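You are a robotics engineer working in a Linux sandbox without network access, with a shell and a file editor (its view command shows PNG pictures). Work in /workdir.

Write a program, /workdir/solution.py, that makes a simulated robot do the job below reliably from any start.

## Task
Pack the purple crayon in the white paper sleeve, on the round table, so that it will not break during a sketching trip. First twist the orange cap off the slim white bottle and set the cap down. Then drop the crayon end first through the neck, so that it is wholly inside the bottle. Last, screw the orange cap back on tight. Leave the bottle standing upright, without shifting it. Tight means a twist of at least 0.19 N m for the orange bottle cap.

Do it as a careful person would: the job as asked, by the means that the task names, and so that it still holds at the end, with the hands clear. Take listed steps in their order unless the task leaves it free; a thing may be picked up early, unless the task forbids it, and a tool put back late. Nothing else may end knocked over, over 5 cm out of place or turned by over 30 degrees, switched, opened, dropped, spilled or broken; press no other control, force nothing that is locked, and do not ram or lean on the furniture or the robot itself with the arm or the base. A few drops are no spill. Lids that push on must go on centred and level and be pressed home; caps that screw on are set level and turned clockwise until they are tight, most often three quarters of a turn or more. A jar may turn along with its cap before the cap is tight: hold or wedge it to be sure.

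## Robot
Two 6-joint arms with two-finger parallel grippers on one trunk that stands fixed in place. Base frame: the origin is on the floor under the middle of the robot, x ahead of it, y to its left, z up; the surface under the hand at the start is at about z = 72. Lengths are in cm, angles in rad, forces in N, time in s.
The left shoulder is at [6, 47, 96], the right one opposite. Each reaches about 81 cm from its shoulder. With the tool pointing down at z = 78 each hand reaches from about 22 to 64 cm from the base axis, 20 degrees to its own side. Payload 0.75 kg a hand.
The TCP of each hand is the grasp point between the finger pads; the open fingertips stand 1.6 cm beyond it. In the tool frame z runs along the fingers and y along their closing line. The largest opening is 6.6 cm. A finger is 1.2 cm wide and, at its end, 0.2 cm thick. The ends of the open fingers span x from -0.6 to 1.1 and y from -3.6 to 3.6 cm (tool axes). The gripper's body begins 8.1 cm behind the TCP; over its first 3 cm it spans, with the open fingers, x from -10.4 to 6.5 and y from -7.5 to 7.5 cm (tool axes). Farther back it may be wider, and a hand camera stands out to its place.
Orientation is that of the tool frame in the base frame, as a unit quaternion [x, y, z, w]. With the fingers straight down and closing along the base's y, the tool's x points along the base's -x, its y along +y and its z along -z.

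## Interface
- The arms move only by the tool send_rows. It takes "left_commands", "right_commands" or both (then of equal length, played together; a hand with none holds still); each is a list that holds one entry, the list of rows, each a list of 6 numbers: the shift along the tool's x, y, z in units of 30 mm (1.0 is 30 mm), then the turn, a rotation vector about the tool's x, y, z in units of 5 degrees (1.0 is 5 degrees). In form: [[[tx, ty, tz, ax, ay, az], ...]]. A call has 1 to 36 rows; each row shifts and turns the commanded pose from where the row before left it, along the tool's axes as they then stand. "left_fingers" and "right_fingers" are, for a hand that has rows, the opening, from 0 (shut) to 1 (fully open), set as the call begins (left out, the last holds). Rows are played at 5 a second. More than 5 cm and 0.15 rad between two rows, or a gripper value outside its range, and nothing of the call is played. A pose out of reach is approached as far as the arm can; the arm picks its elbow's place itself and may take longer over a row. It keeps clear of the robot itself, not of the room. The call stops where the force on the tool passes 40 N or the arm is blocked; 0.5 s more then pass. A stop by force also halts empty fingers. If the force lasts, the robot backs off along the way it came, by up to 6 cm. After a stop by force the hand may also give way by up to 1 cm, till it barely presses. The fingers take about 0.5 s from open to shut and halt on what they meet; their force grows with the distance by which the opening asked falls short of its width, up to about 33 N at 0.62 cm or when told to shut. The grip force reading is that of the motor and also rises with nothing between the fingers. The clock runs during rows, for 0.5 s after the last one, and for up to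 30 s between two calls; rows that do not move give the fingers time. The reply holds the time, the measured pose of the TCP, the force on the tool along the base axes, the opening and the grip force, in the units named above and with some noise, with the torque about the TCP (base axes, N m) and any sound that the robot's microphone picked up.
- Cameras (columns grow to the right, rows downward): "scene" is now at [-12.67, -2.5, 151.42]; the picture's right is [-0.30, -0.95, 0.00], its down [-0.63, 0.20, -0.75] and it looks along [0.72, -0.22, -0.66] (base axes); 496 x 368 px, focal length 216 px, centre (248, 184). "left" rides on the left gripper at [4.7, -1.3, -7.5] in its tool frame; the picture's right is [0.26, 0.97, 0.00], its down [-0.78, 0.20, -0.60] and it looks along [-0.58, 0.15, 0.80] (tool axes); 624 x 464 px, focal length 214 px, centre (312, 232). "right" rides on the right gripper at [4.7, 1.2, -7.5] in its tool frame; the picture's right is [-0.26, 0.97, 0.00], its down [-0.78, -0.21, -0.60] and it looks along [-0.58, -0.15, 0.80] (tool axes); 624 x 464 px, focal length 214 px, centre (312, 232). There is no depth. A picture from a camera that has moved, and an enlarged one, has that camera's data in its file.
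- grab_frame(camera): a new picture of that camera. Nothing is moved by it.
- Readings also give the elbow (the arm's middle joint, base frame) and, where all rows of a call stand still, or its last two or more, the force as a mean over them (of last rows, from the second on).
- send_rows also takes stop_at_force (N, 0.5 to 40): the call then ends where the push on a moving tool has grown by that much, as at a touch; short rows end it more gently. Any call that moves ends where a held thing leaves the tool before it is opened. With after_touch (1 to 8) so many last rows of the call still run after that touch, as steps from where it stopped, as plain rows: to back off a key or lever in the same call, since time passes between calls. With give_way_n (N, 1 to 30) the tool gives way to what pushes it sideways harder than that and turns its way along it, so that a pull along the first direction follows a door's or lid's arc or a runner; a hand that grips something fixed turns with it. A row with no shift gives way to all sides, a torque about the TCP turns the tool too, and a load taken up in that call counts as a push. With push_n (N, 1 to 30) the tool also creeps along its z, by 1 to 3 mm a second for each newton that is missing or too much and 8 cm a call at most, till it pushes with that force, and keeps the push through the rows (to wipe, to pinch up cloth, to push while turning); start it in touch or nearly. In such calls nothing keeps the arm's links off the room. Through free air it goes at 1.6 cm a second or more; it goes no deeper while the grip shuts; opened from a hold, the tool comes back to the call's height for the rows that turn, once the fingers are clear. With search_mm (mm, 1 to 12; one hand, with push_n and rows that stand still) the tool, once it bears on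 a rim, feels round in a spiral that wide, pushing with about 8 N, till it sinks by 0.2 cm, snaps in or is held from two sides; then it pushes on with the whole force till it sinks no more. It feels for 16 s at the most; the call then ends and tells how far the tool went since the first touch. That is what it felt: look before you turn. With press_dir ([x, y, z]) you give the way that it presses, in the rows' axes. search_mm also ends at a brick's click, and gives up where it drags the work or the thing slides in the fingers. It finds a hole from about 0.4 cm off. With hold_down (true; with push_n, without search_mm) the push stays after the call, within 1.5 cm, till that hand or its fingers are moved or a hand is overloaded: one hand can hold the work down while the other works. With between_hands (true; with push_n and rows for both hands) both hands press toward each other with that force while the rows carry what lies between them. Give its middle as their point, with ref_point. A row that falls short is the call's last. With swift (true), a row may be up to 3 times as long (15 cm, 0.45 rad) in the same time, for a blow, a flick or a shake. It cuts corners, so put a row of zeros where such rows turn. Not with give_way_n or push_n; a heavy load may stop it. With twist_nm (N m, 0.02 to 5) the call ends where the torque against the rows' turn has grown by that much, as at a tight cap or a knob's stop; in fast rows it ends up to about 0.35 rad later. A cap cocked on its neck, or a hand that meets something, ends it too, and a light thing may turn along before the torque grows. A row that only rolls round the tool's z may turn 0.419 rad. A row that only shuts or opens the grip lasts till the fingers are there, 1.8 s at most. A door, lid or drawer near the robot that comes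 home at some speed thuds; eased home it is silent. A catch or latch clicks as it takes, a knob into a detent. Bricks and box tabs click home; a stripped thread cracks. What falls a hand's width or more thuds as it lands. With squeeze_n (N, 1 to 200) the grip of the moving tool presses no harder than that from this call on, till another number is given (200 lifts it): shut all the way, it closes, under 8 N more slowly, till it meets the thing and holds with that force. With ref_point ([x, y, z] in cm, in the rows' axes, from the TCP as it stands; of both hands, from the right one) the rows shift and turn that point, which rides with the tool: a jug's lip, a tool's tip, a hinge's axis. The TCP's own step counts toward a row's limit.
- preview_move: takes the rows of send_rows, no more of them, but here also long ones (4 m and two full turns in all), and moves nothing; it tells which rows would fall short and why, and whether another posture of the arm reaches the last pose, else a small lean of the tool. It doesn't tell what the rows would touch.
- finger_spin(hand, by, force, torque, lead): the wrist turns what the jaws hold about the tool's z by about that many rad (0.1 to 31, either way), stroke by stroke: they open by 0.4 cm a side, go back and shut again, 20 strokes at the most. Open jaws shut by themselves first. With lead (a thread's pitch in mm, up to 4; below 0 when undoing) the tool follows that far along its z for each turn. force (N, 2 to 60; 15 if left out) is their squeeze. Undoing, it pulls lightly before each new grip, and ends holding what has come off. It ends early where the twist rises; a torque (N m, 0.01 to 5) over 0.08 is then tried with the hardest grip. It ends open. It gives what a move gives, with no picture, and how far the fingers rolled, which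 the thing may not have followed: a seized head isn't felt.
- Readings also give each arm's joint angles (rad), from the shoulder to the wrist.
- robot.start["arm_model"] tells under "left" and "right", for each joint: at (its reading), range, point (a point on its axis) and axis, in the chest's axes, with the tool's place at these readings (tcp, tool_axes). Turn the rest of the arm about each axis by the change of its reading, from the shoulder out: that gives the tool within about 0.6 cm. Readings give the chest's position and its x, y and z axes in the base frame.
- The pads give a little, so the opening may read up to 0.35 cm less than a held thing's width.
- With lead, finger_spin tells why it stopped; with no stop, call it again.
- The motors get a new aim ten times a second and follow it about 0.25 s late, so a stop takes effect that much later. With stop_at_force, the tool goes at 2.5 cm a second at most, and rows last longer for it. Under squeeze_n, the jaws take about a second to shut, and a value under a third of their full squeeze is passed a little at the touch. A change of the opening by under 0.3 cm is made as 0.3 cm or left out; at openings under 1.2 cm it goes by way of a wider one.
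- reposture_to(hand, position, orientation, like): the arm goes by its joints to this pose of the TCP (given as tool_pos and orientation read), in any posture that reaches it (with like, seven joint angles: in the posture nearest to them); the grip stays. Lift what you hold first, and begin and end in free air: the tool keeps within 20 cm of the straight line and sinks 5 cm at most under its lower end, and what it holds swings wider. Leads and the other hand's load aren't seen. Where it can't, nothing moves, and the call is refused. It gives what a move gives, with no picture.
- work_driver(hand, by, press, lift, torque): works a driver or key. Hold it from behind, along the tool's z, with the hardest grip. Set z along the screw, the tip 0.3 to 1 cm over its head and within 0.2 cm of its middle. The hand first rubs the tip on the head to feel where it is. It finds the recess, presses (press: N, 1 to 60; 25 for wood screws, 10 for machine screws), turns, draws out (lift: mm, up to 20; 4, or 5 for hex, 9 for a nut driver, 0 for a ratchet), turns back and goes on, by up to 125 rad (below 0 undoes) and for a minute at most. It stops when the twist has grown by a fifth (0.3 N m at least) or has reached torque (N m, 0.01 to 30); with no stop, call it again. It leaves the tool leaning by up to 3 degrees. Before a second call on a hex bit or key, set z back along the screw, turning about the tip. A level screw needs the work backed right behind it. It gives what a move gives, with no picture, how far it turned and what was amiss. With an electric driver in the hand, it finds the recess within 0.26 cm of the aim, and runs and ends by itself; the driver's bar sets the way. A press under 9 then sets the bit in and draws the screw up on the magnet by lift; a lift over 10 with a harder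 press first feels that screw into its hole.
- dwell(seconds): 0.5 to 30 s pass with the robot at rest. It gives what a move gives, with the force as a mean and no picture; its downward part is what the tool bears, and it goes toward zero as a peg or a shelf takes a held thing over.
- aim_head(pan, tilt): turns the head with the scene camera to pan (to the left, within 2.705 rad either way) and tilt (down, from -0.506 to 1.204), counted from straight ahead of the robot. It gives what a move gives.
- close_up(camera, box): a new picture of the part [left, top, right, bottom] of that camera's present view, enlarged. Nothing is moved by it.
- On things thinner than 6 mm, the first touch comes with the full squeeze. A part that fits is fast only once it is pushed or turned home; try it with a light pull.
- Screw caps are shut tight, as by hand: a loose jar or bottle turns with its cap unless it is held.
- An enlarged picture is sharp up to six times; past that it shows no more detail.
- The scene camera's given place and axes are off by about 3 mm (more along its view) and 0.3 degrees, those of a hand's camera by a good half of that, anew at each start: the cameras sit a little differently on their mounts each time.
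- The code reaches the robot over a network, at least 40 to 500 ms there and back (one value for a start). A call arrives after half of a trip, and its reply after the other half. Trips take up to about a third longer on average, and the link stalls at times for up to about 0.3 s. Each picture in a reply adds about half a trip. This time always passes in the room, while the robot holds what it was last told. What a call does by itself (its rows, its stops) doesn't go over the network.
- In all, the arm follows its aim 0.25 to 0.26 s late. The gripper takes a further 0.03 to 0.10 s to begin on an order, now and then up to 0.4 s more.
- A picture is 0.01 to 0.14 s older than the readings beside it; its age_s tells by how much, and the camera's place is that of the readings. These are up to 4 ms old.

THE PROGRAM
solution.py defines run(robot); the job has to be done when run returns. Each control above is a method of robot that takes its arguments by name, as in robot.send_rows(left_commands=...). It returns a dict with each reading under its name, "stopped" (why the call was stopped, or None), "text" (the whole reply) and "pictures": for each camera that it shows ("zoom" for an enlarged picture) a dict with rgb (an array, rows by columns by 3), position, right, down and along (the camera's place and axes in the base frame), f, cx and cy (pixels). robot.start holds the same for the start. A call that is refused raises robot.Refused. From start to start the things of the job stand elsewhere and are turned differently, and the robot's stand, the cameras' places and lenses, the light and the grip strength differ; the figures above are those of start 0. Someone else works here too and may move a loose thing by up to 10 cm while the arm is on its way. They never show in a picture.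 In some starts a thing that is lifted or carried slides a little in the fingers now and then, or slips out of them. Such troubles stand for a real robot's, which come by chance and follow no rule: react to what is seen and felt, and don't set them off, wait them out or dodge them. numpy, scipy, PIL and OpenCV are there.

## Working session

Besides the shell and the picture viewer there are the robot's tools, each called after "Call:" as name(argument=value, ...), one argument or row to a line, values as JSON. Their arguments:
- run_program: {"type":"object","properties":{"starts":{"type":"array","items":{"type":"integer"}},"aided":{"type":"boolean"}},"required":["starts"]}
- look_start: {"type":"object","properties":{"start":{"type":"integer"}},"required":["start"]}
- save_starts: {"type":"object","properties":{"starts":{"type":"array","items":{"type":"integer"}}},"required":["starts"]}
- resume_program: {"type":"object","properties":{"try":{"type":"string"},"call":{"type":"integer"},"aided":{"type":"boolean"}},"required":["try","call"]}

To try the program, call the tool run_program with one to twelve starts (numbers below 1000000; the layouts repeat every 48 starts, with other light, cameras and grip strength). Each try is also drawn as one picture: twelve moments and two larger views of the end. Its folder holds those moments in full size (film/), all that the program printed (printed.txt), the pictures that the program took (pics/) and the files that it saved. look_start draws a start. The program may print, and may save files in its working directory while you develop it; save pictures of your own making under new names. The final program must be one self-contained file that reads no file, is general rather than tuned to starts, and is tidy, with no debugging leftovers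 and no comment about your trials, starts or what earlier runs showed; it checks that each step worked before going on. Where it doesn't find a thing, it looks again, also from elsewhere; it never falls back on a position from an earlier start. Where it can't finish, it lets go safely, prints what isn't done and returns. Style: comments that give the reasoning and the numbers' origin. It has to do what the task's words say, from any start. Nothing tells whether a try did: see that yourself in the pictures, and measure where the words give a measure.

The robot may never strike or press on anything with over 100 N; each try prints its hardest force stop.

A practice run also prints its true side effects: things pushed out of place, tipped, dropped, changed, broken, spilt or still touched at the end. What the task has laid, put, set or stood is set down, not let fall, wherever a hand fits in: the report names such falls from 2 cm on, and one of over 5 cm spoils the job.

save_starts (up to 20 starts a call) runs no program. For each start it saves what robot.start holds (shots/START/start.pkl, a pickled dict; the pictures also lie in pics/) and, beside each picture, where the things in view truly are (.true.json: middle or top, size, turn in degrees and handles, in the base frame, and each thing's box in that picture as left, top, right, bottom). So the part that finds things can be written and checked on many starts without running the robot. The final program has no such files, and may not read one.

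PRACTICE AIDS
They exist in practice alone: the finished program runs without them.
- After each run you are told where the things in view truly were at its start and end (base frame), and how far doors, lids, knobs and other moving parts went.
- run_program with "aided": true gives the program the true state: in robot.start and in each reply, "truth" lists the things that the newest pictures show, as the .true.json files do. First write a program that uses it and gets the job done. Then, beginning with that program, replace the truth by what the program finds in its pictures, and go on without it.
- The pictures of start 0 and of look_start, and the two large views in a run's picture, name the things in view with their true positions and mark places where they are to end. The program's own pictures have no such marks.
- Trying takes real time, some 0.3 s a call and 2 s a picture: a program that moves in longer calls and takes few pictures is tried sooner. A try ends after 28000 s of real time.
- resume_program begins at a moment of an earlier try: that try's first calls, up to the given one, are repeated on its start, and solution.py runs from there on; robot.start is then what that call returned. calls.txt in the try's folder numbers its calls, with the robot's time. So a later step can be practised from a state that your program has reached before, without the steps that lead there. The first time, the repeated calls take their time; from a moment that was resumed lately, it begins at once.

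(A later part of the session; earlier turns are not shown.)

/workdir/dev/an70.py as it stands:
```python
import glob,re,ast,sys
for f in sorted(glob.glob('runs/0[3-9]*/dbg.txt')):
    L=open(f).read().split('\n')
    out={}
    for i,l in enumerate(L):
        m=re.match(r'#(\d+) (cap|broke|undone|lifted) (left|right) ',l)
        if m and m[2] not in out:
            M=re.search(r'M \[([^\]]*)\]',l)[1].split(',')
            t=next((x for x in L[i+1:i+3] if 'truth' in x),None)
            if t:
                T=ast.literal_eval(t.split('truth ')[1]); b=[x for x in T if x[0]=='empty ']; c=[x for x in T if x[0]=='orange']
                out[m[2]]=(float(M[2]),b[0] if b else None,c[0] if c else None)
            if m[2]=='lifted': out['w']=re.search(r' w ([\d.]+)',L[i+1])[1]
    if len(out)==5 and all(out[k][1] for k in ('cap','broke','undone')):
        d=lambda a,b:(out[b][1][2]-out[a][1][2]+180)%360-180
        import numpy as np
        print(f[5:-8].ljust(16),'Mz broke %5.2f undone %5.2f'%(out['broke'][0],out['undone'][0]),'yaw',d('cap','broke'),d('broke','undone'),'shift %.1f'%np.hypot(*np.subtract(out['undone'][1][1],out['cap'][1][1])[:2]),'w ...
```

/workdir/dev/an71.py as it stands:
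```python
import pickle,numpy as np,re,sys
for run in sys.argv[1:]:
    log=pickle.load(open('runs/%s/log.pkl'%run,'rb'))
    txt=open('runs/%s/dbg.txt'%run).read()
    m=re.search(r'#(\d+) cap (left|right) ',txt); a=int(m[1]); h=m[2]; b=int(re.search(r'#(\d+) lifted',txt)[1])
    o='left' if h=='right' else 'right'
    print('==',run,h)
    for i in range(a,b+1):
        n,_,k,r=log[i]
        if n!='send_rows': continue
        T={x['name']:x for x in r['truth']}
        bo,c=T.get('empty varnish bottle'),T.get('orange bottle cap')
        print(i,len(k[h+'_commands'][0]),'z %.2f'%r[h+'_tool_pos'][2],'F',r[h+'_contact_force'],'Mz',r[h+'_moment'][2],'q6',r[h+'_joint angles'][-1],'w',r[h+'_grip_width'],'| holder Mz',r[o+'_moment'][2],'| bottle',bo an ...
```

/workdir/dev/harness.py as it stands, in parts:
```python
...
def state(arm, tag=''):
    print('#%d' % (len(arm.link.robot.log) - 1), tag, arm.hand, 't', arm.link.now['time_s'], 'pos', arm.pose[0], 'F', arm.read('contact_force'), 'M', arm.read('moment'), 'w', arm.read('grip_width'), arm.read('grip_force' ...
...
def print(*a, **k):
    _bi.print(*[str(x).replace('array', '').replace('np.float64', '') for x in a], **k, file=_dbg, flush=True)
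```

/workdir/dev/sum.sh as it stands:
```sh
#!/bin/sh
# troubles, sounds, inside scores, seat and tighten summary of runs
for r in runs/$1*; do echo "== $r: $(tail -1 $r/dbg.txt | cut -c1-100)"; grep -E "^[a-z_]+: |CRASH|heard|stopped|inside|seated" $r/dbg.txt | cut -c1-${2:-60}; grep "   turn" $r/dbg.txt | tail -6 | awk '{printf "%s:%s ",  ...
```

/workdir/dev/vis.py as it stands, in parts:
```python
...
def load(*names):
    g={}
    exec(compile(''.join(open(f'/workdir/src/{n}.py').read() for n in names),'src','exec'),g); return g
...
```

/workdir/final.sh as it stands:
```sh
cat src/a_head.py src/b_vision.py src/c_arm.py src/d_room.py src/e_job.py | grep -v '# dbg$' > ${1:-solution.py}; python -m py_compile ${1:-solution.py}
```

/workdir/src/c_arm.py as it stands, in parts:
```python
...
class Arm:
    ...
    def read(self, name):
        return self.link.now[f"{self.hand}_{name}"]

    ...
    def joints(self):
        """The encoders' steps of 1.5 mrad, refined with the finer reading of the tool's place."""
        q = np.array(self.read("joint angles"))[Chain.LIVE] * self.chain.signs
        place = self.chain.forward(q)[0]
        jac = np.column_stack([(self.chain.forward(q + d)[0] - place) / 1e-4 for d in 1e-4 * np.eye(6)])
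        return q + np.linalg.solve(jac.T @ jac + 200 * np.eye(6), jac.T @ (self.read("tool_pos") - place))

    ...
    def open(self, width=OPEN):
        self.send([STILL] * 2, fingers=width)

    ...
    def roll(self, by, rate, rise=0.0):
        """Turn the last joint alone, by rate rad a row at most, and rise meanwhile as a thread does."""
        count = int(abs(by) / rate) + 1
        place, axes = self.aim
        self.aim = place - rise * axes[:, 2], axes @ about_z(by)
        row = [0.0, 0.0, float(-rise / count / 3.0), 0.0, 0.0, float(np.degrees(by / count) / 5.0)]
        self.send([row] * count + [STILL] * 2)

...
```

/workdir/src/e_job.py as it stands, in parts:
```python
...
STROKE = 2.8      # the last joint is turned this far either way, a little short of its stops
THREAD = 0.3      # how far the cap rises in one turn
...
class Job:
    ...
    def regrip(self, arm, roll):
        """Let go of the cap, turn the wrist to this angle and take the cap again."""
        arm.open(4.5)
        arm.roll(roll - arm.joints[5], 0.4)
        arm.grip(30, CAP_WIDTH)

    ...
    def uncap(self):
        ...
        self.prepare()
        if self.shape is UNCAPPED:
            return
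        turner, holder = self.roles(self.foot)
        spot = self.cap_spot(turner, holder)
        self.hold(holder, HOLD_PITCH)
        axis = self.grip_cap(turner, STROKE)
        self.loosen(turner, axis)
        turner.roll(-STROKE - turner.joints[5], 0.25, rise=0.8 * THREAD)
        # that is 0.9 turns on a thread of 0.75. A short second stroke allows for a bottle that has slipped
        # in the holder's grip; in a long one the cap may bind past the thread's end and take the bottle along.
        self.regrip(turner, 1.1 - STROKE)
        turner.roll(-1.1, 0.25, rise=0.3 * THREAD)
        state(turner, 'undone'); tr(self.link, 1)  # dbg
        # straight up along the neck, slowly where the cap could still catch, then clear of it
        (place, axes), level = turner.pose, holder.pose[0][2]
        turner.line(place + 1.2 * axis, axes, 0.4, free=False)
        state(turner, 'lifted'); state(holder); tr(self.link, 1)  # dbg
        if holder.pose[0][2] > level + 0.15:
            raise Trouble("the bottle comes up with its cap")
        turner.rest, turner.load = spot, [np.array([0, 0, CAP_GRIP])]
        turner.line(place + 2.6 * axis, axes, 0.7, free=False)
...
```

```bash
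cd /workdir && sh dev/sum.sh 060 90 | grep -v "heard: thud"; python dev/an70.py | tail -10; python dev/an71.py 060_start123; grep -E "truth" runs/060_start123/dbg.txt | cut -c1-150
```

```text
== runs/060_start108: Done.
    inside [0.83 0.9  0.96 0.92 0.75]
#172 seated 13.59 right t 213.3 pos [38.05 -5.74 87.74] F [-3.0, -4.1, 0.6] M [0.27, -0.19
3.90:0.05 4.20:0.04 4.50:0.27 4.58:0.33 4.66:0.36 4.74:0.40 
== runs/060_start114: Done.
    inside [0.94 1.   1.   0.98 0.77]
#184 seated 13.54 right t 294.9 pos [ 47.54 -13.11  87.65] F [5.5, 4.5, 2.7] M [-0.22, 0.3
3.68:0.12 3.98:0.07 4.28:0.10 4.58:0.32 4.66:0.24 4.74:0.40 
== runs/060_start115: Done.
pack: the crayon is not where it was
    inside [0.77 0.94 0.94 0.9  0.94]
#180 seated 13.56 right t 224.6 pos [ 36.1  -16.19  87.48] F [5.9, 4.6, 6.2] M [-0.44, 0.4
4.50:0.25 4.58:0.31 4.66:0.35 4.74:0.36 4.82:0.33 4.90:0.40 
== runs/060_start116: Done.
    inside [0.94 1.   1.   1.   0.85]
#190 seated 13.52 right t 307.6 pos [ 49.74 -11.79  87.84] F [18.5, 13.5, 8.2] M [-0.12, 0
4.20:0.01 4.50:0.22 4.58:0.34 4.66:0.35 4.74:0.31 4.82:0.48 
== runs/060_start118: Done.
    inside [0.83 1.   1.   0.92 0.96]
#194 seated 13.60 right t 273.7 pos [ 34.28 -12.15  87.42] F [6.7, 9.4, 11.0] M [-0.6, 0.3
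3.60:0.12 3.90:0.00 4.20:-0.02 4.50:0.24 4.58:0.36 4.66:0.43 
== runs/060_start119: Done.
pack: the crayon is not where it was
    inside [0.75 1.   0.96 0.94 0.94]
#201 seated 13.64 right t 261.4 pos [ 49.44 -11.02  87.52] F [1.3, 0.3, 3.5] M [-0.17, 0.1
4.20:0.10 4.50:0.07 4.80:0.31 4.88:0.35 4.96:0.37 5.04:0.41 
== runs/060_start120: Done.
pack: the crayon is not where it was
    inside [0.9  0.98 1.   1.   0.79]
#206 seated 13.50 right t 264.4 pos [ 42.64 -16.09  87.74] F [5.2, 7.0, 2.8] M [-0.12, 0.1
4.58:0.28 4.66:0.29 4.74:0.31 4.82:0.36 4.90:0.35 4.98:0.50 
== runs/060_start121: Done.
pack: the crayon is not where it was
    inside [0.92 1.   1.   0.92 0.67]
#202 seated 13.46 right t 241.3 pos [ 40.1  -17.52  87.36] F [-0.9, -1.4, 1.5] M [0.16, 0.
3.90:0.06 4.20:0.05 4.50:0.25 4.58:0.35 4.66:0.36 4.74:0.43 
== runs/060_start122: Done.
uncap: the crayon is not to be seen
uncap: the crayon is not to be seen
    inside [0.35 0.38 0.35 0.35 0.38]
    inside [0.88 1.   1.   0.98 0.85]
#301 seated 13.43 right t 357.2 pos [ 47.55 -13.53  87.62] F [-12.0, -9.3, -3.5] M [0.36, 
3.60:0.05 3.90:0.03 4.20:0.08 4.50:0.26 4.58:0.31 4.66:0.40 
== runs/060_start123: Done.
uncap: the crayon is not where it was
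    inside [0.85 0.96 0.92 0.9  0.83]
#195 seated 13.59 right t 271.4 pos [ 47.43 -12.34  87.59] F [1.7, 1.5, 3.0] M [-0.17, -0.
3.60:0.08 3.90:0.06 4.20:0.11 4.50:0.26 4.58:0.29 4.66:0.38 
060_start108     Mz broke -0.06 undone  0.01 yaw 7.0 0.0 shift 0.2 w 2.58 capz 87.0
060_start114     Mz broke -0.10 undone -0.06 yaw 5.0 0.0 shift 0.1 w 2.62 capz 87.0
060_start115     Mz broke -0.04 undone -0.01 yaw 2.0 0.0 shift 0.1 w 2.67 capz 87.0
060_start116     Mz broke -0.10 undone -0.06 yaw 4.0 0.0 shift 0.1 w 2.55 capz 86.9
060_start118     Mz broke -0.05 undone -0.06 yaw 1.0 0.0 shift 0.2 w 2.65 capz 87.0
060_start119     Mz broke -0.17 undone -0.01 yaw 10.0 -1.0 shift 0.3 w 2.61 capz 87.1
060_start120     Mz broke -0.04 undone -0.03 yaw 8.0 0.0 shift 0.3 w 2.63 capz 87.0
060_start121     Mz broke -0.01 undone -0.03 yaw 0.0 0.0 shift 0.0 w 2.73 capz 87.0
060_start122     Mz broke -0.09 undone -0.02 yaw 2.0 0.0 shift 0.1 w 2.7 capz 86.9
060_start123     Mz broke -0.08 undone -0.37 yaw 5.0 47.0 shift 0.7 w 2.56 capz 87.0
== 060_start123 right
82 6 z 87.70 F [-8.4, -7.7, 0.3] Mz -0.02 q6 2.801 w 2.92 | holder Mz -0.02 | bottle ([47.9, -12.8, 79.6], 7.0) cap (86.7, 7.0, 1) rel 0.0 []
83 1 z 87.55 F [12.5, 9.9, 11.9] Mz 0.09 q6 2.8 w 2.92 | holder Mz -0.09 | bottle ([48.1, -12.6, 79.5], 7.0) cap (86.6, 7.0, 0) rel 0.0 []
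84 5 z 87.55 F [0.3, 0.4, 6.2] Mz -0.42 q6 2.63 w 2.92 | holder Mz 0.28 | bottle ([48.0, -12.5, 79.5], 12.0) cap (86.6, 16.0, 0) rel 4.0 []
85 5 z 87.55 F [4.3, 4.8, 8.5] Mz -0.22 q6 2.421 w 2.92 | holder Mz 0.24 | bottle ([48.0, -12.5, 79.5], 12.0) cap (86.6, 28.0, 0) rel 16.0 []
86 5 z 87.57 F [-14.9, -10.8, 2.3] Mz -0.09 q6 2.204 w 2.92 | holder Mz 0.08 | bottle ([48.1, -12.5, 79.5], 12.0) cap (86.6, 41.0, 0) rel 29.0 []
87 1 z 87.65 F [-18.4, -13.2, -1.0] Mz -0.08 q6 2.204 w 2.92 | holder Mz 0.06 | bottle ([47.9, -12.7, 79.6], 12.0) cap (86.7, 41.0, 1) rel 29.0 []
89 23 z 87.87 F [6.1, 4.9, 2.7] Mz -0.03 q6 -2.798 w 2.92 | holder Mz 0.0 | bottle ([47.9, -12.6, 79.5], 12.0) cap (86.9, -33.0, 1) rel 315.0 []
90 2 z 87.88 F [-10.3, -8.2, -3.0] Mz -0.06 q6 -2.798 w 4.52 | holder Mz 0.04 | bottle ([47.9, -12.6, 79.5], 12.0) cap (86.9, -33.0, 0) rel 315.0 []
91 5 z 87.79 F [-0.3, -1.1, -2.1] Mz -0.02 q6 -1.707 w 4.52 | holder Mz 0.04 | bottle ([47.9, -12.6, 79.5], 12.0) cap (86.9, -33.0, 0) rel 315.0 []
92 6 z 87.83 F [-11.3, -7.7, -0.1] Mz -0.05 q6 -1.707 w 2.98 | holder Mz 0.02 | bottle ([47.9, -12.6, 79.5], 12.0) cap (87.0, -33.0, 0) rel 315.0 []
93 7 z 87.85 F [-4.8, 0.0, 1.1] Mz -0.37 q6 -2.782 w 2.98 | holder Mz 0.29 | bottle ([47.5, -12.2, 79.6], 59.0) cap (87.0, 2.0, 1) rel 303.0 []
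95 7 z 88.70 F [12.3, 9.8, 2.3] Mz -0.03 q6 -2.784 w 2.98 | holder Mz 0.05 | bottle ([47.5, -12.3, 79.6], 59.0) cap (87.8, 2.0, 1) rel 303.0 []
   truth [('empty ', [49.6, -19.3, 79.8], 0.0, 2), ('orange', [49.6, -19.6, 86.9], 0.0, 2), ('crayon', [49.4, -4.1, 72.4], -78.0, 139)]
   truth [('empty ', [47.9, -13.1, 79.5], 6.0, 2), ('orange', [47.9, -13.3, 86.6], 6.0, 2), ('crayon', [49.4, -4.1, 72.4], -78.0, 139)]
   truth [('empty ', [47.9, -12.7, 79.6], 6.0, 1), ('orange', [47.9, -12.7, 86.7], 6.0, 1), ('crayon', [49.4, -4.1, 72.4], -78.0, 139)]
   truth [('empty ', [47.9, -12.8, 79.6], 7.0, 1), ('orange', [48.0, -12.8, 86.7], 7.0, 1), ('crayon', [49.4, -4.1, 72.4], -78.0, 139)]
   truth [('empty ', [47.9, -12.7, 79.6], 12.0, 1), ('orange', [47.9, -12.6, 86.7], 41.0, 1), ('crayon', [49.4, -4.1, 72.4], -78.0, 139)]
   truth [('empty ', [47.5, -12.2, 79.6], 59.0, 1), ('orange', [47.7, -12.3, 87.0], 2.0, 1), ('crayon', [49.4, -4.1, 72.4], -78.0, 139)]
   truth [('empty ', [47.5, -12.3, 79.6], 59.0, 1), ('orange', [47.8, -12.2, 87.8], 2.0, 1), ('crayon', [49.4, -4.1, 72.4], -78.0, 139)]
   truth [('empty ', [47.4, -12.2, 79.5], 59.0, 0), ('orange', [37.3, -26.2, 73.2], -4.0, 0), ('crayon', [49.4, -4.1, 72.4], -78.0, 139)]
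   truth [('empty ', [47.4, -12.2, 79.5], 59.0, 0), ('orange', [37.3, -26.2, 73.2], -4.0, 0), ('crayon', [49.4, -4.1, 72.4], -78.0, 146)]
   truth [('empty ', [47.4, -12.2, 79.5], 59.0, 0), ('orange', [37.3, -26.2, 73.2], -4.0, 0), ('crayon', [47.4, -12.1, 96.7], -122.0, 90)]
   truth [('empty ', [47.4, -12.2, 79.5], 59.0, 0), ('orange', [37.3, -26.2, 73.2], -4.0, 0), ('crayon', [47.5, -12.0, 92.7], -140.0, 90)]
   truth [('empty ', [47.4, -12.2, 79.5], 59.0, 0), ('orange', [37.3, -26.2, 73.2], -4.0, 0), ('crayon', [47.5, -12.2, 90.2], -30.0, 90)]
   truth [('empty ', [47.4, -12.2, 79.5], 59.0, 0), ('orange', [37.3, -26.2, 73.2], -4.0, 0), ('crayon', [47.4, -12.2, 88.5], 125.0, 90)]
   truth [('empty ', [47.4, -12.3, 79.7], 59.0, 0), ('orange', [37.3, -26.2, 73.2], -4.0, 0), ('crayon', [47.5, -12.4, 77.1], -176.0, 99)]
   truth [('empty ', [47.5, -12.3, 79.7], 59.0, 0), ('orange', [37.3, -26.2, 73.4], -4.0, 3), ('crayon', [47.6, -12.4, 77.1], -175.0, 99)]
   truth [('empty ', [47.5, -12.3, 79.7], 59.0, 0), ('orange', [45.6, -13.6, 92.7], 2.0, 1), ('crayon', [47.6, -12.3, 77.1], -169.0, 99)]
   truth [('empty ', [47.5, -12.3, 79.6], 59.0, 0), ('orange', [47.3, -12.3, 89.3], 2.0, 1), ('crayon', [47.6, -12.3, 77.1], -169.0, 99)]
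   truth [('empty ', [47.6, -12.2, 79.5], 59.0, 0), ('orange', [47.6, -12.2, 86.9], 1.0, 1), ('crayon', [47.6, -12.2, 76.9], -173.0, 99)]
   truth [('empty ', [47.6, -12.2, 79.5], 59.0, 0), ('orange', [47.5, -12.3, 86.6], 94.0, 0), ('crayon', [47.6, -12.2, 77.0], -172.0, 99)]
   truth [('empty ', [47.6, -12.2, 79.5], 59.0, 0), ('orange', [47.6, -12.2, 86.6], 95.0, 0), ('crayon', [47.6, -12.2, 76.9], -171.0, 99)]
   truth [('empty ', [47.7, -12.3, 79.6], 59.0, 2), ('orange', [47.8, -12.5, 86.7], 95.0, 2), ('crayon', [47.7, -12.2, 77.1], -172.0, 99)]
   truth [('empty ', [49.8, -19.0, 79.5], 50.0, 2), ('orange', [50.0, -19.1, 86.6], 86.0, 2), ('crayon', [49.7, -19.0, 77.0], 178.0, 103)]
   truth [('empty ', [49.6, -19.1, 79.5], 50.0, 1), ('orange', [49.7, -19.2, 86.6], 86.0, 1), ('crayon', [49.5, -19.1, 77.0], 177.0, 102)]
   truth [('empty ', [49.7, -19.2, 79.5], 50.0, 2), ('orange', [49.8, -19.3, 86.6], 86.0, 2), ('crayon', [49.5, -19.2, 77.0], 178.0, 102)]
   truth [('empty ', [49.5, -19.1, 79.5], 50.0, 0), ('orange', [49.5, -19.1, 86.6], 85.0, 0), ('crayon', [49.4, -19.0, 76.9], -167.0, 100)]
```

```bash
cd /workdir && python - <<'EOF'
p='src/e_job.py'; s=open(p).read()
old=s[s.index("        turner.roll(-STROKE - turner.joints[5], 0.25, rise=0.8 * THREAD)"):s.index("        state(turner, 'undone')")]
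new='''        # A new grip leaves a whole stroke, 0.9 turns, for the thread's 0.75. The hand rises faster than
        # the thread, since a cap that rests on the thread's end may catch there and take the bottle along.
        self.regrip(turner, STROKE)
        turner.roll(-2 * STROKE, 0.25, rise=2 * THREAD)
'''
s=s.replace(old,new); open(p,'w').write(s)
EOF
sed -n 1,110p runs/060_start122/dbg.txt | cut -c1-170
```

```text
  travel right [ 0.46 -0.52  2.13  0.    1.54  0.  ] stops 2 1.2 [4. 4. 4. 4. 4.]
  travel left [-0.46 -0.52  2.13  0.    1.54  0.  ] stops 2 1.2 [4. 4. 4. 4. 4.]
    locate 2 (([ 49.97, -16.55,  72.  ]), ([1., 1.]))
    locate 3 (([ 39.18, -14.04,  72.42]), ([0., 1., 1.]))
    locate 3 (([ 39.15, -14.03,  72.42]), ([0.1 , 0.97, 0.8 ]))
    locate 3 (([ 39.22, -14.11,  72.42]), ([0.25, 1.  , 1.  ]))
    locate 3 (([ 39.16, -14.04,  72.42]), ([0.11, 1.  , 0.8 ]))
    locate 3 None
    locate 3 (([ 39.17, -14.04,  72.42]), ([0.11, 1.  , 1.  ]))
    locate 3 (([ 39.16, -14.04,  72.42]), ([0. , 1. , 0.8]))
    locate 3 None
  travel right [ 0.58  0.41  1.34  0.    1.28 -0.03] stops 2 1.6 [4. 4. 4. 4. 4.]
  sight right (([0.4 , 0.36, 0.19]), ([-1.5, -1.8]), ([1., 1.])) [ 0.3  0.9 -1.5 -0.7  2.5  0.2] [-0.14  0.01 -0.04]
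  travel right [ 0.87  0.34  1.48 -0.37  1.23  0.62] stops 2 1.6 [4. 4. 4. 4. 4.]
  sight right (([-0.13,  0.09,  0.16]), ([-0.9, -0.5]), ([1., 1.])) [-0.   0.9 -1.6 -0.4  2.6 -2. ] [-0.21  0.01 -0.01]
  travel right [0.42 0.36 1.56 0.39 1.04 1.15] stops 2 1.1 [4.  3.8 4.  4.  4. ]
  sight right (([ 0.21, -0.22, -0.01]), ([-0.4, -0.3]), ([0.8 , 0.56])) [ 0.2  1.2 -2.  -0.5  3.  -1.3] [-0.11 -0.06  0.01]
  travel right [ 0.77  0.42  1.43 -0.36  1.09 -1.14] stops 2 1.0 [4.  3.9 4.  4.  4. ]
  sight right (([-0.11, -0.  , -0.06]), ([-0.1,  0. ]), ([0.82, 0.58])) [ 0.2  1.3 -2.2 -0.5  3.  -1.3] [-0.07 -0.09 -0.  ]
  travel right [ 0.29  0.38  1.44  0.39  1.24 -0.64] stops 2 1.3 [4. 4. 4. 4. 4.]
  sight right (([-0.07, -0.13,  0.05]), ([-0. , -0.4]), ([1.  , 0.98])) [ 0.2  1.3 -2.2 -0.5  3.  -1.3] [-0.1  -0.08 -0.01]
  travel right [ 0.56 -0.02  2.25  0.09  0.25 -0.09] stops 2 1.6 [4. 4. 4. 4. 4.]
  sight right (([0.14, 0.09, 0.2 ]), ([-0.5, -0.2]), ([0.82, 0.95])) [ 0.2  1.3 -2.  -0.5  2.8 -1.3] [-0.08 -0.08 -0.07]
  travel right [ 0.46 -0.55  2.16  0.01  1.49  0.02] stops 2 1.6 [4. 4. 4. 4. 4.]
    locate 2 (([ 49.96, -16.54,  72.  ]), ([1., 1.]))
  travel right [ 0.48  0.11  1.6   0.02  1.13 -0.01] stops 2 1.6 [4. 4. 4. 4. 4.]
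    locate 3 None
  travel right [ 0.46 -0.55  2.16  0.01  1.49  0.02] stops 2 1.6 [4. 4. 4. 4. 4.]
  travel right [0.35 0.57 1.   0.33 1.46 1.33] stops 2 1.6 [4. 4. 4. 4. 4.]
    locate 3 (([ 38.8 , -14.28,  72.42]), ([0. , 1. , 0.7]))
  travel right [ 0.46 -0.55  2.16  0.01  1.49  0.02] stops 2 1.6 [4. 4. 4. 4. 4.]
  travel right [ 0.65 -0.1   1.86  0.02  1.08 -0.02] stops 2 1.6 [4. 4. 4. 4. 4.]
    locate 3 (([ 39.13, -13.99,  72.42]), ([0.23, 0.95, 1.  ]))
  travel right [ 0.46 -0.55  2.16  0.01  1.49  0.02] stops 2 1.6 [4. 4. 4. 4. 4.]
  travel right [0.5  0.32 1.4  0.33 1.32 1.26] stops 2 1.6 [4. 4. 4. 4. 4.]
    locate 3 (([ 38.96, -14.14,  72.42]), ([0.13, 0.92, 0.57]))
  travel right [ 0.46 -0.55  2.16  0.01  1.49  0.02] stops 2 1.6 [4. 4. 4. 4. 4.]
  travel right [ 0.96  0.51  0.98  0.02  1.27 -0.  ] stops 2 1.6 [4. 4. 4. 4. 4.]
    locate 3 None
  travel right [ 0.46 -0.55  2.16  0.01  1.49  0.02] stops 2 1.6 [4. 4. 4. 4. 4.]
  travel right [0.83 0.62 0.94 0.4  1.18 1.23] stops 2 1.6 [4. 4. 4. 4. 4.]
    locate 3 None
  travel right [ 0.46 -0.55  2.16  0.01  1.49  0.02] stops 2 1.6 [4. 4. 4. 4. 4.]
uncap: the crayon is not to be seen
    locate 2 (([ 49.96, -16.54,  72.  ]), ([1., 1.]))
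    locate 3 (([ 39.17, -14.04,  72.42]), ([0.1, 1. , 1. ]))
    locate 3 (([ 39.16, -14.04,  72.42]), ([0.11, 0.97, 1.  ]))
    locate 3 None
    locate 3 (([ 39.22, -14.12,  72.42]), ([0.27, 1.  , 0.8 ]))
    locate 3 (([ 39.16, -14.03,  72.42]), ([0.2, 1. , 1. ]))
    locate 3 None
    locate 3 (([ 39.17, -14.05,  72.42]), ([0.1, 1. , 1. ]))
    locate 3 (([ 39.16, -14.04,  72.42]), ([0.33, 1.  , 1.  ]))
    locate 3 None
  travel right [ 0.48  0.11  1.6   0.02  1.13 -0.01] stops 2 1.6 [4. 4. 4. 4. 4.]
    locate 3 None
  travel right [ 0.46 -0.55  2.16  0.01  1.49  0.02] stops 2 1.6 [4. 4. 4. 4. 4.]
  travel right [0.35 0.57 1.   0.33 1.46 1.33] stops 2 1.6 [4. 4. 4. 4. 4.]
    locate 3 (([ 38.97, -14.46,  72.42]), ([0., 1., 1.]))
  travel right [ 0.46 -0.55  2.16  0.01  1.49  0.02] stops 2 1.6 [4. 4. 4. 4. 4.]
  travel right [ 0.65 -0.1   1.86  0.02  1.08 -0.02] stops 2 1.6 [4. 4. 4. 4. 4.]
    locate 3 (([ 39.15, -14.05,  72.42]), ([0.31, 0.93, 0.88]))
  travel right [ 0.46 -0.55  2.16  0.01  1.49  0.02] stops 2 1.6 [4. 4. 4. 4. 4.]
  travel right [0.5  0.32 1.4  0.33 1.32 1.26] stops 2 1.6 [4. 4. 4. 4. 4.]
    locate 3 (([ 39.  , -14.15,  72.42]), ([0.2, 1. , 0.8]))
  travel right [ 0.46 -0.55  2.16  0.01  1.49  0.02] stops 2 1.6 [4. 4. 4. 4. 4.]
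  travel right [ 0.96  0.51  0.98  0.02  1.27 -0.  ] stops 2 1.6 [4. 4. 4. 4. 4.]
    locate 3 None
  travel right [ 0.46 -0.55  2.16  0.01  1.49  0.02] stops 2 1.6 [4. 4. 4. 4. 4.]
  travel right [0.83 0.62 0.94 0.4  1.18 1.23] stops 2 1.6 [4. 4. 4. 4. 4.]
    locate 3 None
  travel right [ 0.46 -0.55  2.16  0.01  1.49  0.02] stops 2 1.6 [4. 4. 4. 4. 4.]
uncap: the crayon is not to be seen
    locate 2 (([ 49.96, -16.54,  72.  ]), ([1., 1.]))
    locate 3 (([ 39.17, -14.06,  72.42]), ([0.17, 1.  , 0.8 ]))
    locate 3 (([ 39.17, -14.04,  72.42]), ([0.1, 1. , 0.8]))
    locate 3 (([ 39.2 , -14.1 ,  72.42]), ([0., 1., 1.]))
    locate 3 (([ 39.16, -14.05,  72.42]), ([0.18, 1.  , 0.8 ]))
    locate 3 (([ 39.19, -14.06,  72.42]), ([0.18, 1.  , 0.8 ]))
    locate 3 (([ 39.16, -14.05,  72.42]), ([0.42, 1.  , 0.8 ]))
  travel right [ 0.6   0.36  2.44  0.01 -0.82  0.02] stops 2 1.4 [4. 4. 4. 4. 4.]
    locate 2 (([ 49.96, -16.54,  72.  ]), ([1., 1.]))
    settle right [-0.14  0.09 -0.2 ] [-0.15  0.18 -0.01]
#100 hold right t 100.5 pos [ 50.05 -16.44  81.49] F [-0.6, -0.4, 3.7] M [-0.24, 0.38, -0.04] w 2.82 32.6 q [0.6, 0.604, 0.0, 2.1, 0.0, -0.74, 0.026]
   truth [('empty ', [50.3, -16.9, 79.7], 134.0, 1), ('orange', [50.2, -16.8, 86.8], 134.0, 1), ('crayon', [36.4, -11.0, 72.4], 130.0, 0)]
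    sink [0.17 0.01 0.24] [2.3, 3.3, -0.9]
    sink [ 0.27 -0.05  0.5 ] [-2.8, -4.4, 2.2]
    sink [0.41 0.18 0.79] [3.8, 0.9, 2.5]
    locate 2 (([ 47.48, -13.45,  72.  ]), ([1.  , 0.72]))
#107 carried right t 111.3 pos [ 47.46 -13.26  81.29] F [3.8, 0.9, 2.5] M [-0.09, 0.23, 0.08] w 2.82 33.4 q [0.679, 0.62, 0.0, 2.11, 0.01, -0.789, 0.019]
   truth [('empty ', [47.7, -13.7, 79.5], 138.0, 1), ('orange', [47.8, -13.6, 86.6], 138.0, 1), ('crayon', [36.4, -11.0, 72.4], 130.0, 0)]
  travel right [ 0.46 -0.55  2.16  0.01  1.49  0.02] stops 2 1.1 [4.  3.6 4.  4.  4. ]
    locate 2 (([ 47.49, -13.45,  72.  ]), ([1., 1.]))
  travel left [-0.94  0.61  1.   -0.01  1.11  0.03] stops 2 1.6 [4. 4. 4. 4. 4.]
  sight left (([ 0.17,  0.44, -0.47]), ([-0.3, -1.8]), ([1., 1.])) [ 0.2 -0.4  0.6 -1.1 -1.1 -0.4] [ 0.08  0.01 -0.01]
  travel left [-0.7   0.69  0.9  -0.42  1.24  0.54] stops 2 1.6 [4. 4. 4. 4. 4.]
  sight left (([-0.11, -0.15,  0.03]), ([ 0.5, -0.1]), ([1.  , 0.99])) [ 0.2 -0.5  1.  -1.1 -1.7  0.1] [ 0.17 -0.   -0.08]
  travel left [-1.12  0.75  0.89  0.47  1.04  1.11] stops 2 1.6 [4. 4. 4. 4. 4.]
  sight left (([ 0.43,  0.13, -0.08]), ([ 0. , -0.7]), ([0.99, 0.98])) [ 0.  -1.2  2.2 -0.9 -2.4 -0.8] [ 0.08 -0.04 -0.12]
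  travel left [-0.82  0.76  0.91 -0.43  1.06 -1.1 ] stops 2 1.6 [4. 4. 4. 4. 4.]
  sight left (([ 0.18, -0.14,  0.02]), ([ 0.1, -0.5]), ([1.  , 0.85])) [ 0.  -1.5  2.7 -1.1 -2.7 -0.5] [ 0.08  0.08 -0.08]
  travel left [-1.2   0.66  0.95  0.45  1.23 -0.49] stops 2 1.6 [4. 4. 4. 4. 4.]
  sight left (([-0.1 , -0.08, -0.01]), ([-0.3, -0.2]), ([1.  , 0.99])) [ 0.1 -1.6  2.9 -1.1 -2.7 -0.6] [ 0.07  0.1  -0.02]
  travel left [-0.94  0.61  1.27 -0.01  0.66  0.05] stops 2 1.6 [4. 4. 4. 4. 4.]
  sight left (([-0.15,  0.2 , -0.05]), ([0., 0.]), ([0.97, 1.  ])) [ 0.1 -1.4  2.6 -1.1 -2.5 -0.6] [ 0.05  0.11 -0.02]
  travel left [-0.46 -0.5   2.08  0.02  1.58  0.01] stops 2 1.6 [4. 4. 4. 4. 4.]
    locate 2 (([ 47.48, -13.45,  72.  ]), ([1., 1.]))
    locate 3 (([34.2 , -7.97, 72.42]), ([0.44, 1.  , 0.5 ]))
  travel left [-0.97  0.93  1.57  0.02 -0.77  0.01] stops 2 1.3 [4. 4. 4. 4. 4.]
    locate 2 (([ 47.48, -13.45,  72.  ]), ([1., 1.]))
```

View /workdir/runs/060_start122/film.png

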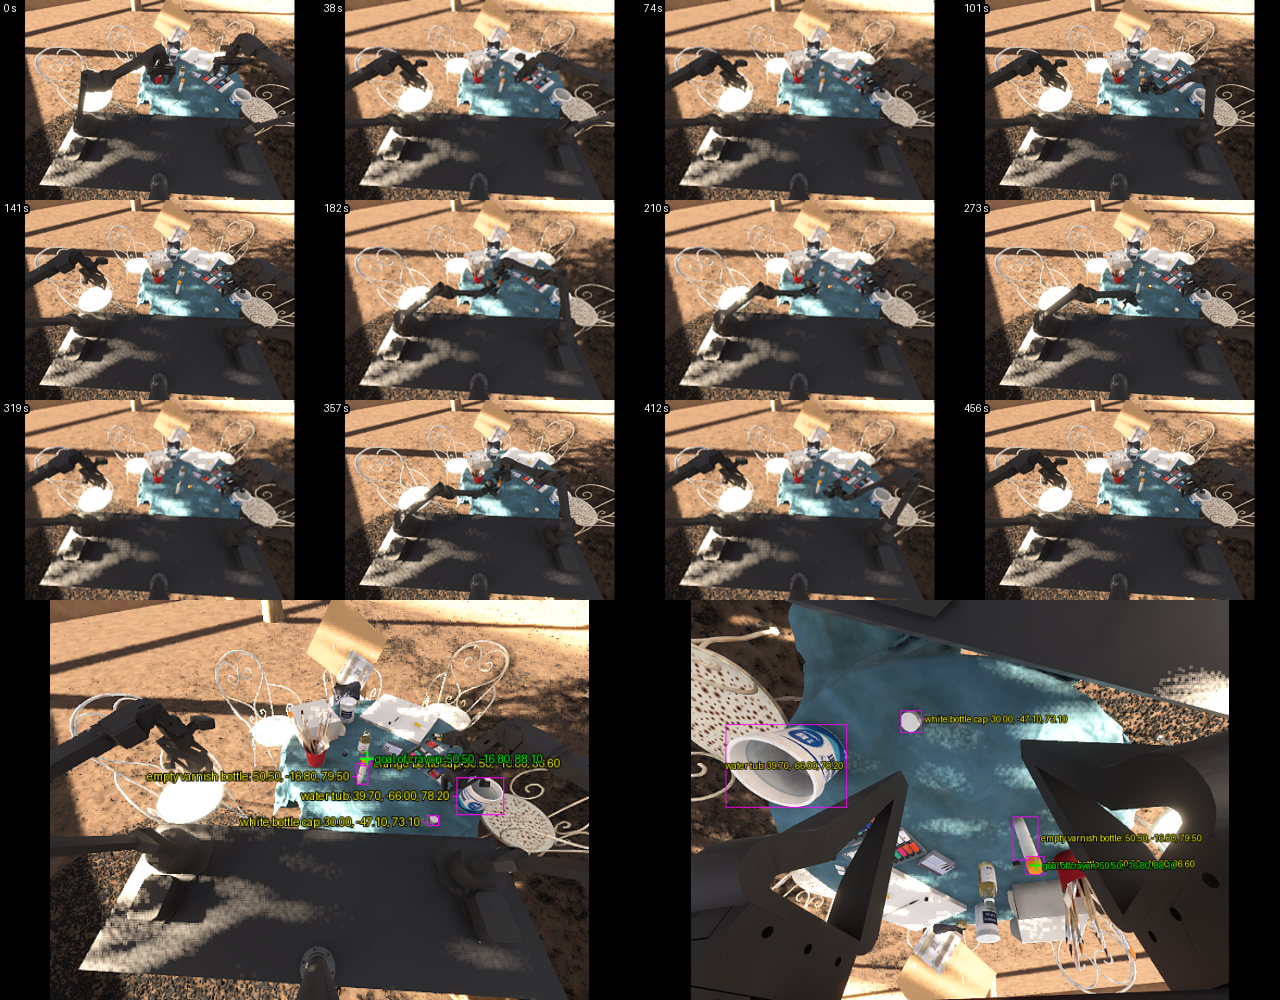

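```bash
cd /workdir && cat dev/show.py && python - <<'EOF'
import pickle
log=pickle.load(open('runs/060_start122/log.pkl','rb'))
print([(i,k.get('camera')) for i,(n,_,k,r) in enumerate(log) if n=='close_up'])
EOF
sed -n 110,215p runs/060_start122/dbg.txt | grep -v -E "travel|sight|settle" | cut -c1-170
```

```text
"""show.py run cols call call ... : pictures of those calls"""
import sys; sys.path.insert(0,'/workdir/dev')
from vis import *
ims=[];cache={}
for a in sys.argv[2:]:
    if '_' in a: run=a; log=pickle.load(open(f'/workdir/runs/{run}/log.pkl','rb')); continue
    for c,p in log[int(a)][3]['pictures'].items():
        im=np.ascontiguousarray(p['rgb'][:,:,::-1]); cv2.putText(im,f'{run} {a}',(3,14),0,0.5,(0,255,255),1); ims.append(im)
mont(ims,int(sys.argv[1]),w=468,h=348)
[(3, 'scene'), (4, 'scene'), (5, 'scene'), (6, 'scene'), (7, 'scene'), (8, 'scene'), (9, 'scene'), (10, 'scene'), (11, 'scene'), (12, 'scene'), (13, 'scene'), (14, 'scene'), (15, 'scene'), (16, 'scene'), (18, 'right'), (20, 'right'), (22, 'right'), (24, 'right'), (26, 'right'), (28, 'right'), (31, 'scene'), (33, 'right'), (36, 'right'), (39, 'right'), (42, 'right'), (45, 'right'), (48, 'right'), (50, 'scene'), (51, 'scene'), (52, 'scene'), (53, 'scene'), (54, 'scene'), (55, 'scene'), (56, 'scene'), (57, 'scene'), (58, 'scene'), (59, 'scene'), (60, 'scene'), (61, 'scene'), (62, 'scene'), (63, 'scene'), (65, 'right'), (68, 'right'), (71, 'right'), (74, 'right'), (77, 'right'), (80, 'right'), (82, 'scene'), (83, 'scene'), (84, 'scene'), (85, 'scene'), (86, 'scene'), (87, 'scene'), (88, 'scene'), (89, 'scene'), (90, 'scene'), (91, 'scene'), (92, 'scene'), (96, 'scene'), (107, 'scene'), (113, 'scene'), (115, 'left'), (117, 'left'), (119, 'left'), (121, 'left'), (123, 'left'), (125, 'left'), (128, 'scene'),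 (129, 'scene'), (133, 'scene'), (140, 'right'), (142, 'right'), (176, 'scene'), (177, 'scene'), (178, 'scene'), (179, 'scene'), (180, 'scene'), (181, 'scene'), (182, 'scene'), (183, 'scene'), (184, 'scene'), (185, 'scene'), (186, 'scene'), (187, 'scene'), (188, 'scene'), (189, 'scene'), (190, 'scene'), (191, 'scene'), (192, 'scene'), (195, 'right'), (197, 'scene'), (198, 'scene'), (199, 'scene'), (200, 'scene'), (201, 'scene'), (202, 'scene'), (203, 'scene'), (204, 'scene'), (205, 'scene'), (206, 'scene'), (207, 'scene'), (208, 'scene'), (209, 'scene'), (210, 'scene'), (211, 'scene'), (212, 'scene'), (214, 'right'), (217, 'right'), (220, 'right'), (223, 'right'), (226, 'left'), (230, 'left'), (232, 'left'), (245, 'right'), (248, 'right'), (251, 'right'), (253, 'right'), (256, 'right'), (266, 'scene'), (267, 'scene'), (270, 'right'), (272, 'scene'), (273, 'scene'), (274, 'scene'), (278, 'scene'), (279, 'scene'), (286, 'right'), (288, 'right'), (295, 'right'), (297, 'right'), (332, 'scene'), (333, 'scene'), (336, 'scene'), (347, 'scene'), (352, 'scene'), (357, 'scene'), (363, 'scene')]
    locate 2 (([ 47.48, -13.45,  72.  ]), ([1., 1.]))
#137 hold left t 153.3 pos [ 47.55 -13.63  81.65] F [-11.7, 16.7, 8.0] M [-0.1, 0.03, 0.05] w 2.74 33.2 q [0.97, 1.183, 0.0, 1.019, -0.03, -0.473, -0.002]
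   truth [('empty ', [47.7, -14.0, 79.6], 138.0, 0), ('orange', [47.7, -14.0, 86.7], 138.0, 0), ('crayon', [36.4, -11.0, 72.4], 130.0, 0)]
  see (([-0.2 , -0.12,  0.14]), ([ 0.1, -0.1]), ([0.93, 0.41]))
  see (([ 0.06, -0.06, -0.12]), ([-0.3,  0.2]), ([0.86, 0.65]))
#145 cap right t 164.5 pos [ 47.38 -13.54  87.34] F [9.4, 8.4, 2.2] M [-0.18, 0.42, -0.02] w 2.92 32.7 q [0.677, 0.688, 0.0, 1.15, 0.003, 1.26, 2.803]
   truth [('empty ', [47.7, -14.0, 79.6], 138.0, 0), ('orange', [47.7, -14.0, 86.7], 138.0, 0), ('crayon', [36.4, -11.0, 72.4], 130.0, 0)]
#150 broke right t 171.5 pos [ 47.26 -13.48  87.26] F [-13.9, -9.1, -1.1] M [0.57, -0.29, -0.09] w 2.92 32.4 q [0.679, 0.682, 0.0, 1.162, 0.009, 1.25, 2.21]
   truth [('empty ', [47.7, -14.0, 79.5], 140.0, 0), ('orange', [47.6, -13.9, 86.7], 172.0, 1), ('crayon', [36.4, -11.0, 72.4], 130.0, 0)]
#156 undone right t 184.4 pos [ 47.46 -13.55  87.7 ] F [4.4, 4.0, 1.1] M [-0.07, 0.01, -0.02] w 2.98 32.6 q [0.677, 0.684, 0.0, 1.145, 0.002, 1.267, -2.8]
   truth [('empty ', [47.8, -13.9, 79.5], 140.0, 0), ('orange', [47.7, -13.9, 86.9], 163.0, 0), ('crayon', [36.4, -11.0, 72.4], 130.0, 0)]
#158 lifted right t 186.9 pos [ 47.45 -13.62  88.37] F [3.5, 2.8, -1.7] M [0.06, -0.04, -0.02] w 2.98 33.3 q [0.677, 0.677, 0.0, 1.134, 0.0, 1.286, -2.8]
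#158  left t 186.9 pos [ 47.59 -13.67  81.53] F [-1.4, 1.3, 2.6] M [0.08, 0.01, -0.01] w 2.7 32.9 q [0.969, 1.192, 0.0, 1.012, -0.031, -0.476, -0.005]
   truth [('empty ', [47.7, -13.9, 79.5], 140.0, 0), ('orange', [47.7, -14.0, 87.7], 163.0, 0), ('crayon', [36.4, -11.0, 72.4], 130.0, 0)]
    sink [0.03 0.02 0.3 ] [8.5, 3.4, 0.2]
    sink [0.15 0.07 0.6 ] [-16.7, -7.5, 3.4]
    sink [0.28 0.09 0.9 ] [-8.7, -2.6, 7.4]
    locate 2 (([ 47.56, -13.51,  72.  ]), ([0., 1.]))
    locate 2 (([ 47.56, -13.52,  72.  ]), ([1.  , 0.75]))
   truth [('empty ', [47.7, -13.9, 79.5], 140.0, 0), ('orange', [55.4, -27.1, 73.2], 146.0, 0), ('crayon', [36.4, -11.0, 72.4], 130.0, 0)]
== done take the cap off and set it down
    locate 2 (([ 47.56, -13.52,  72.  ]), ([0., 1.]))
    locate 2 (([ 47.59, -13.53,  72.  ]), ([1.  , 0.83]))
    locate 3 (([ 39.14, -14.01,  72.42]), ([0.27, 1.  , 1.  ]))
    locate 3 (([ 39.15, -14.01,  72.42]), ([0.25, 1.  , 1.  ]))
    locate 3 (([ 39.16, -14.04,  72.42]), ([0. , 1. , 0.8]))
    locate 3 (([ 39.22, -14.11,  72.42]), ([0.11, 1.  , 1.  ]))
    locate 3 (([ 39.15, -14.03,  72.42]), ([0.2, 1. , 0.8]))
    locate 3 None
    locate 3 (([ 39.18, -14.06,  72.42]), ([0.09, 1.  , 0.8 ]))
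    locate 3 (([ 39.17, -14.05,  72.42]), ([0.27, 1.  , 0.8 ]))
    locate 3 None
    inside [0.35 0.38 0.35 0.35 0.38]
    locate 2 (([ 47.56, -13.52,  72.  ]), ([0., 1.]))
    locate 2 (([ 47.57, -13.52,  72.  ]), ([1.  , 0.68]))
    locate 1 (([ 55.04, -26.53,  72.  ]), ([1.]))
    locate 3 (([ 39.15, -14.02,  72.42]), ([0.  , 0.97, 1.  ]))
    locate 3 (([ 39.18, -14.05,  72.42]), ([0.1, 1. , 0.8]))
    locate 3 (([ 39.16, -14.04,  72.42]), ([0.11, 1.  , 0.8 ]))
    locate 3 None
    locate 3 (([ 39.25, -14.15,  72.42]), ([0.1, 1. , 0.8]))
    locate 3 (([ 39.16, -14.03,  72.42]), ([0.27, 1.  , 1.  ]))
    locate 3 (([ 39.17, -14.05,  72.42]), ([0.18, 1.  , 1.  ]))
    locate 3 (([ 39.17, -14.05,  72.42]), ([0.11, 1.  , 0.8 ]))
    locate 3 None
    locate 3 (([ 39.11, -13.84,  72.42]), ([0.11, 1.  , 0.8 ]))
    locate 3 (([ 38.99, -13.95,  72.42]), ([0.08, 1.  , 0.8 ]))
    locate 3 (([ 39.14, -14.  ,  72.42]), ([0.23, 0.93, 0.88]))
    locate 3 (([ 38.97, -14.11,  72.42]), ([0.07, 0.96, 0.8 ]))
    locate 3 (([ 38.91, -13.68,  72.42]), ([0.9, 1. , 0. ]))
grasp left 0.4583333333333333 22 -1 8.042521294828406
    locate 3 (([ 39.36, -14.18,  72.51]), ([0.78, 1.  , 1.  ]))
    locate 3 (([ 39.38, -14.26,  72.6 ]), ([0.52, 0.96, 1.  ]))
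    sink [ 0.09 -0.15  0.31] [-8.5, 16.7, 2.6]
    sink [ 0.08 -0.23  0.44] [2.5, -8.1, 1.9]
    sink [ 0.07 -0.22  0.74] [-3.4, 5.5, 2.1]
#238 crayon left t 272.9 pos [35.68 -9.67 73.65] F [-4.5, 9.1, 2.6] M [-0.29, -0.08, -0.04] w 0.72 11.5 q [1.117, 1.108, 0.0, 0.88, -0.15, 0.796, -2.841]
   truth [('empty ', [47.7, -13.9, 79.5], 140.0, 0), ('orange', [55.4, -27.1, 73.2], 146.0, 0), ('crayon', [36.4, -10.9, 72.4], 129.0, 4)]
   refused [-1.12  0.97  0.9   0.14  0.92  2.86] [-1.13  0.69  1.03  1.15  0.65 -1.29]
  watch (([ 0.16,  0.26, -0.09]), ([0.95, 0.9 ]))
    held [ 0.15  0.   -0.03] [0.88 0.41 0.  ]
  watch (([ 0.06, -0.2 , -0.5 ]), ([0.96, 0.71]))
    held [ 0.15  0.24 -0.03] [0.53 0.35 1.  ]
  in hand [[5.04, 0.0, 3.24], [-3.45, 0.0, -0.3]] -> [[4.84, 0.17, 3.07], [-3.6, 0.24, -0.64]] mid [-0.14  0.27  9.9 ] lean [-0.8  1.6]
   truth [('empty ', [47.7, -13.9, 79.5], 140.0, 0), ('orange', [55.4, -27.1, 73.2], 146.0, 0), ('crayon', [47.7, -13.6, 96.9], 132.0, 91)]
  watch (([ 0.1 , -0.15, -0.51]), ([0.98, 0.94]))
    held [-0.15  0.    0.  ] [1.   0.82 1.  ]
  watch (([ 0.18,  0.29, -0.12]), ([0.91, 0.8 ]))
    held [-0.15 -0.12  0.  ] [0.81 0.98 0.82]
  in hand [[4.84, 0.17, 3.07], [-3.6, 0.24, -0.64]] -> [[4.87, 0.35, 3.08], [-3.49, 0.25, -0.57]] mid [-0.05  0.12  5.77] lean [-0.1 -0.8]
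   truth [('empty ', [47.7, -13.9, 79.5], 140.0, 0), ('orange', [55.4, -27.1, 73.2], 146.0, 0), ('crayon', [47.7, -13.8, 92.8], -85.0, 90)]
    sink [-0.06 -0.1  -0.18] [-6.6, 13.4, 1.3]
  watch (([ 0.16,  0.32, -0.14]), ([0.86, 0.71]))
    held [-0.45  0.24 -0.06] [0. 1. 0.]
  dipped [-0.01 -0.09 -1.78]
   truth [('empty ', [47.7, -13.9, 79.5], 140.0, 0), ('orange', [55.4, -27.1, 73.2], 146.0, 0), ('crayon', [47.7, -14.1, 90.1], 62.0, 90)]
#258 inserted left t 300.1 pos [ 46.7  -13.44  89.55] F [4.3, -8.9, -3.1] M [-0.02, -0.09, -0.05] w 0.72 12.2 q [1.115, 1.021, 0.0, 0.859, -1.33, 0.581, 1.527]
```

```bash
cd /workdir && python dev/show.py 3 060_start122 5 6 36 39 42 129 223 226 230
```

```text
(no output)
```

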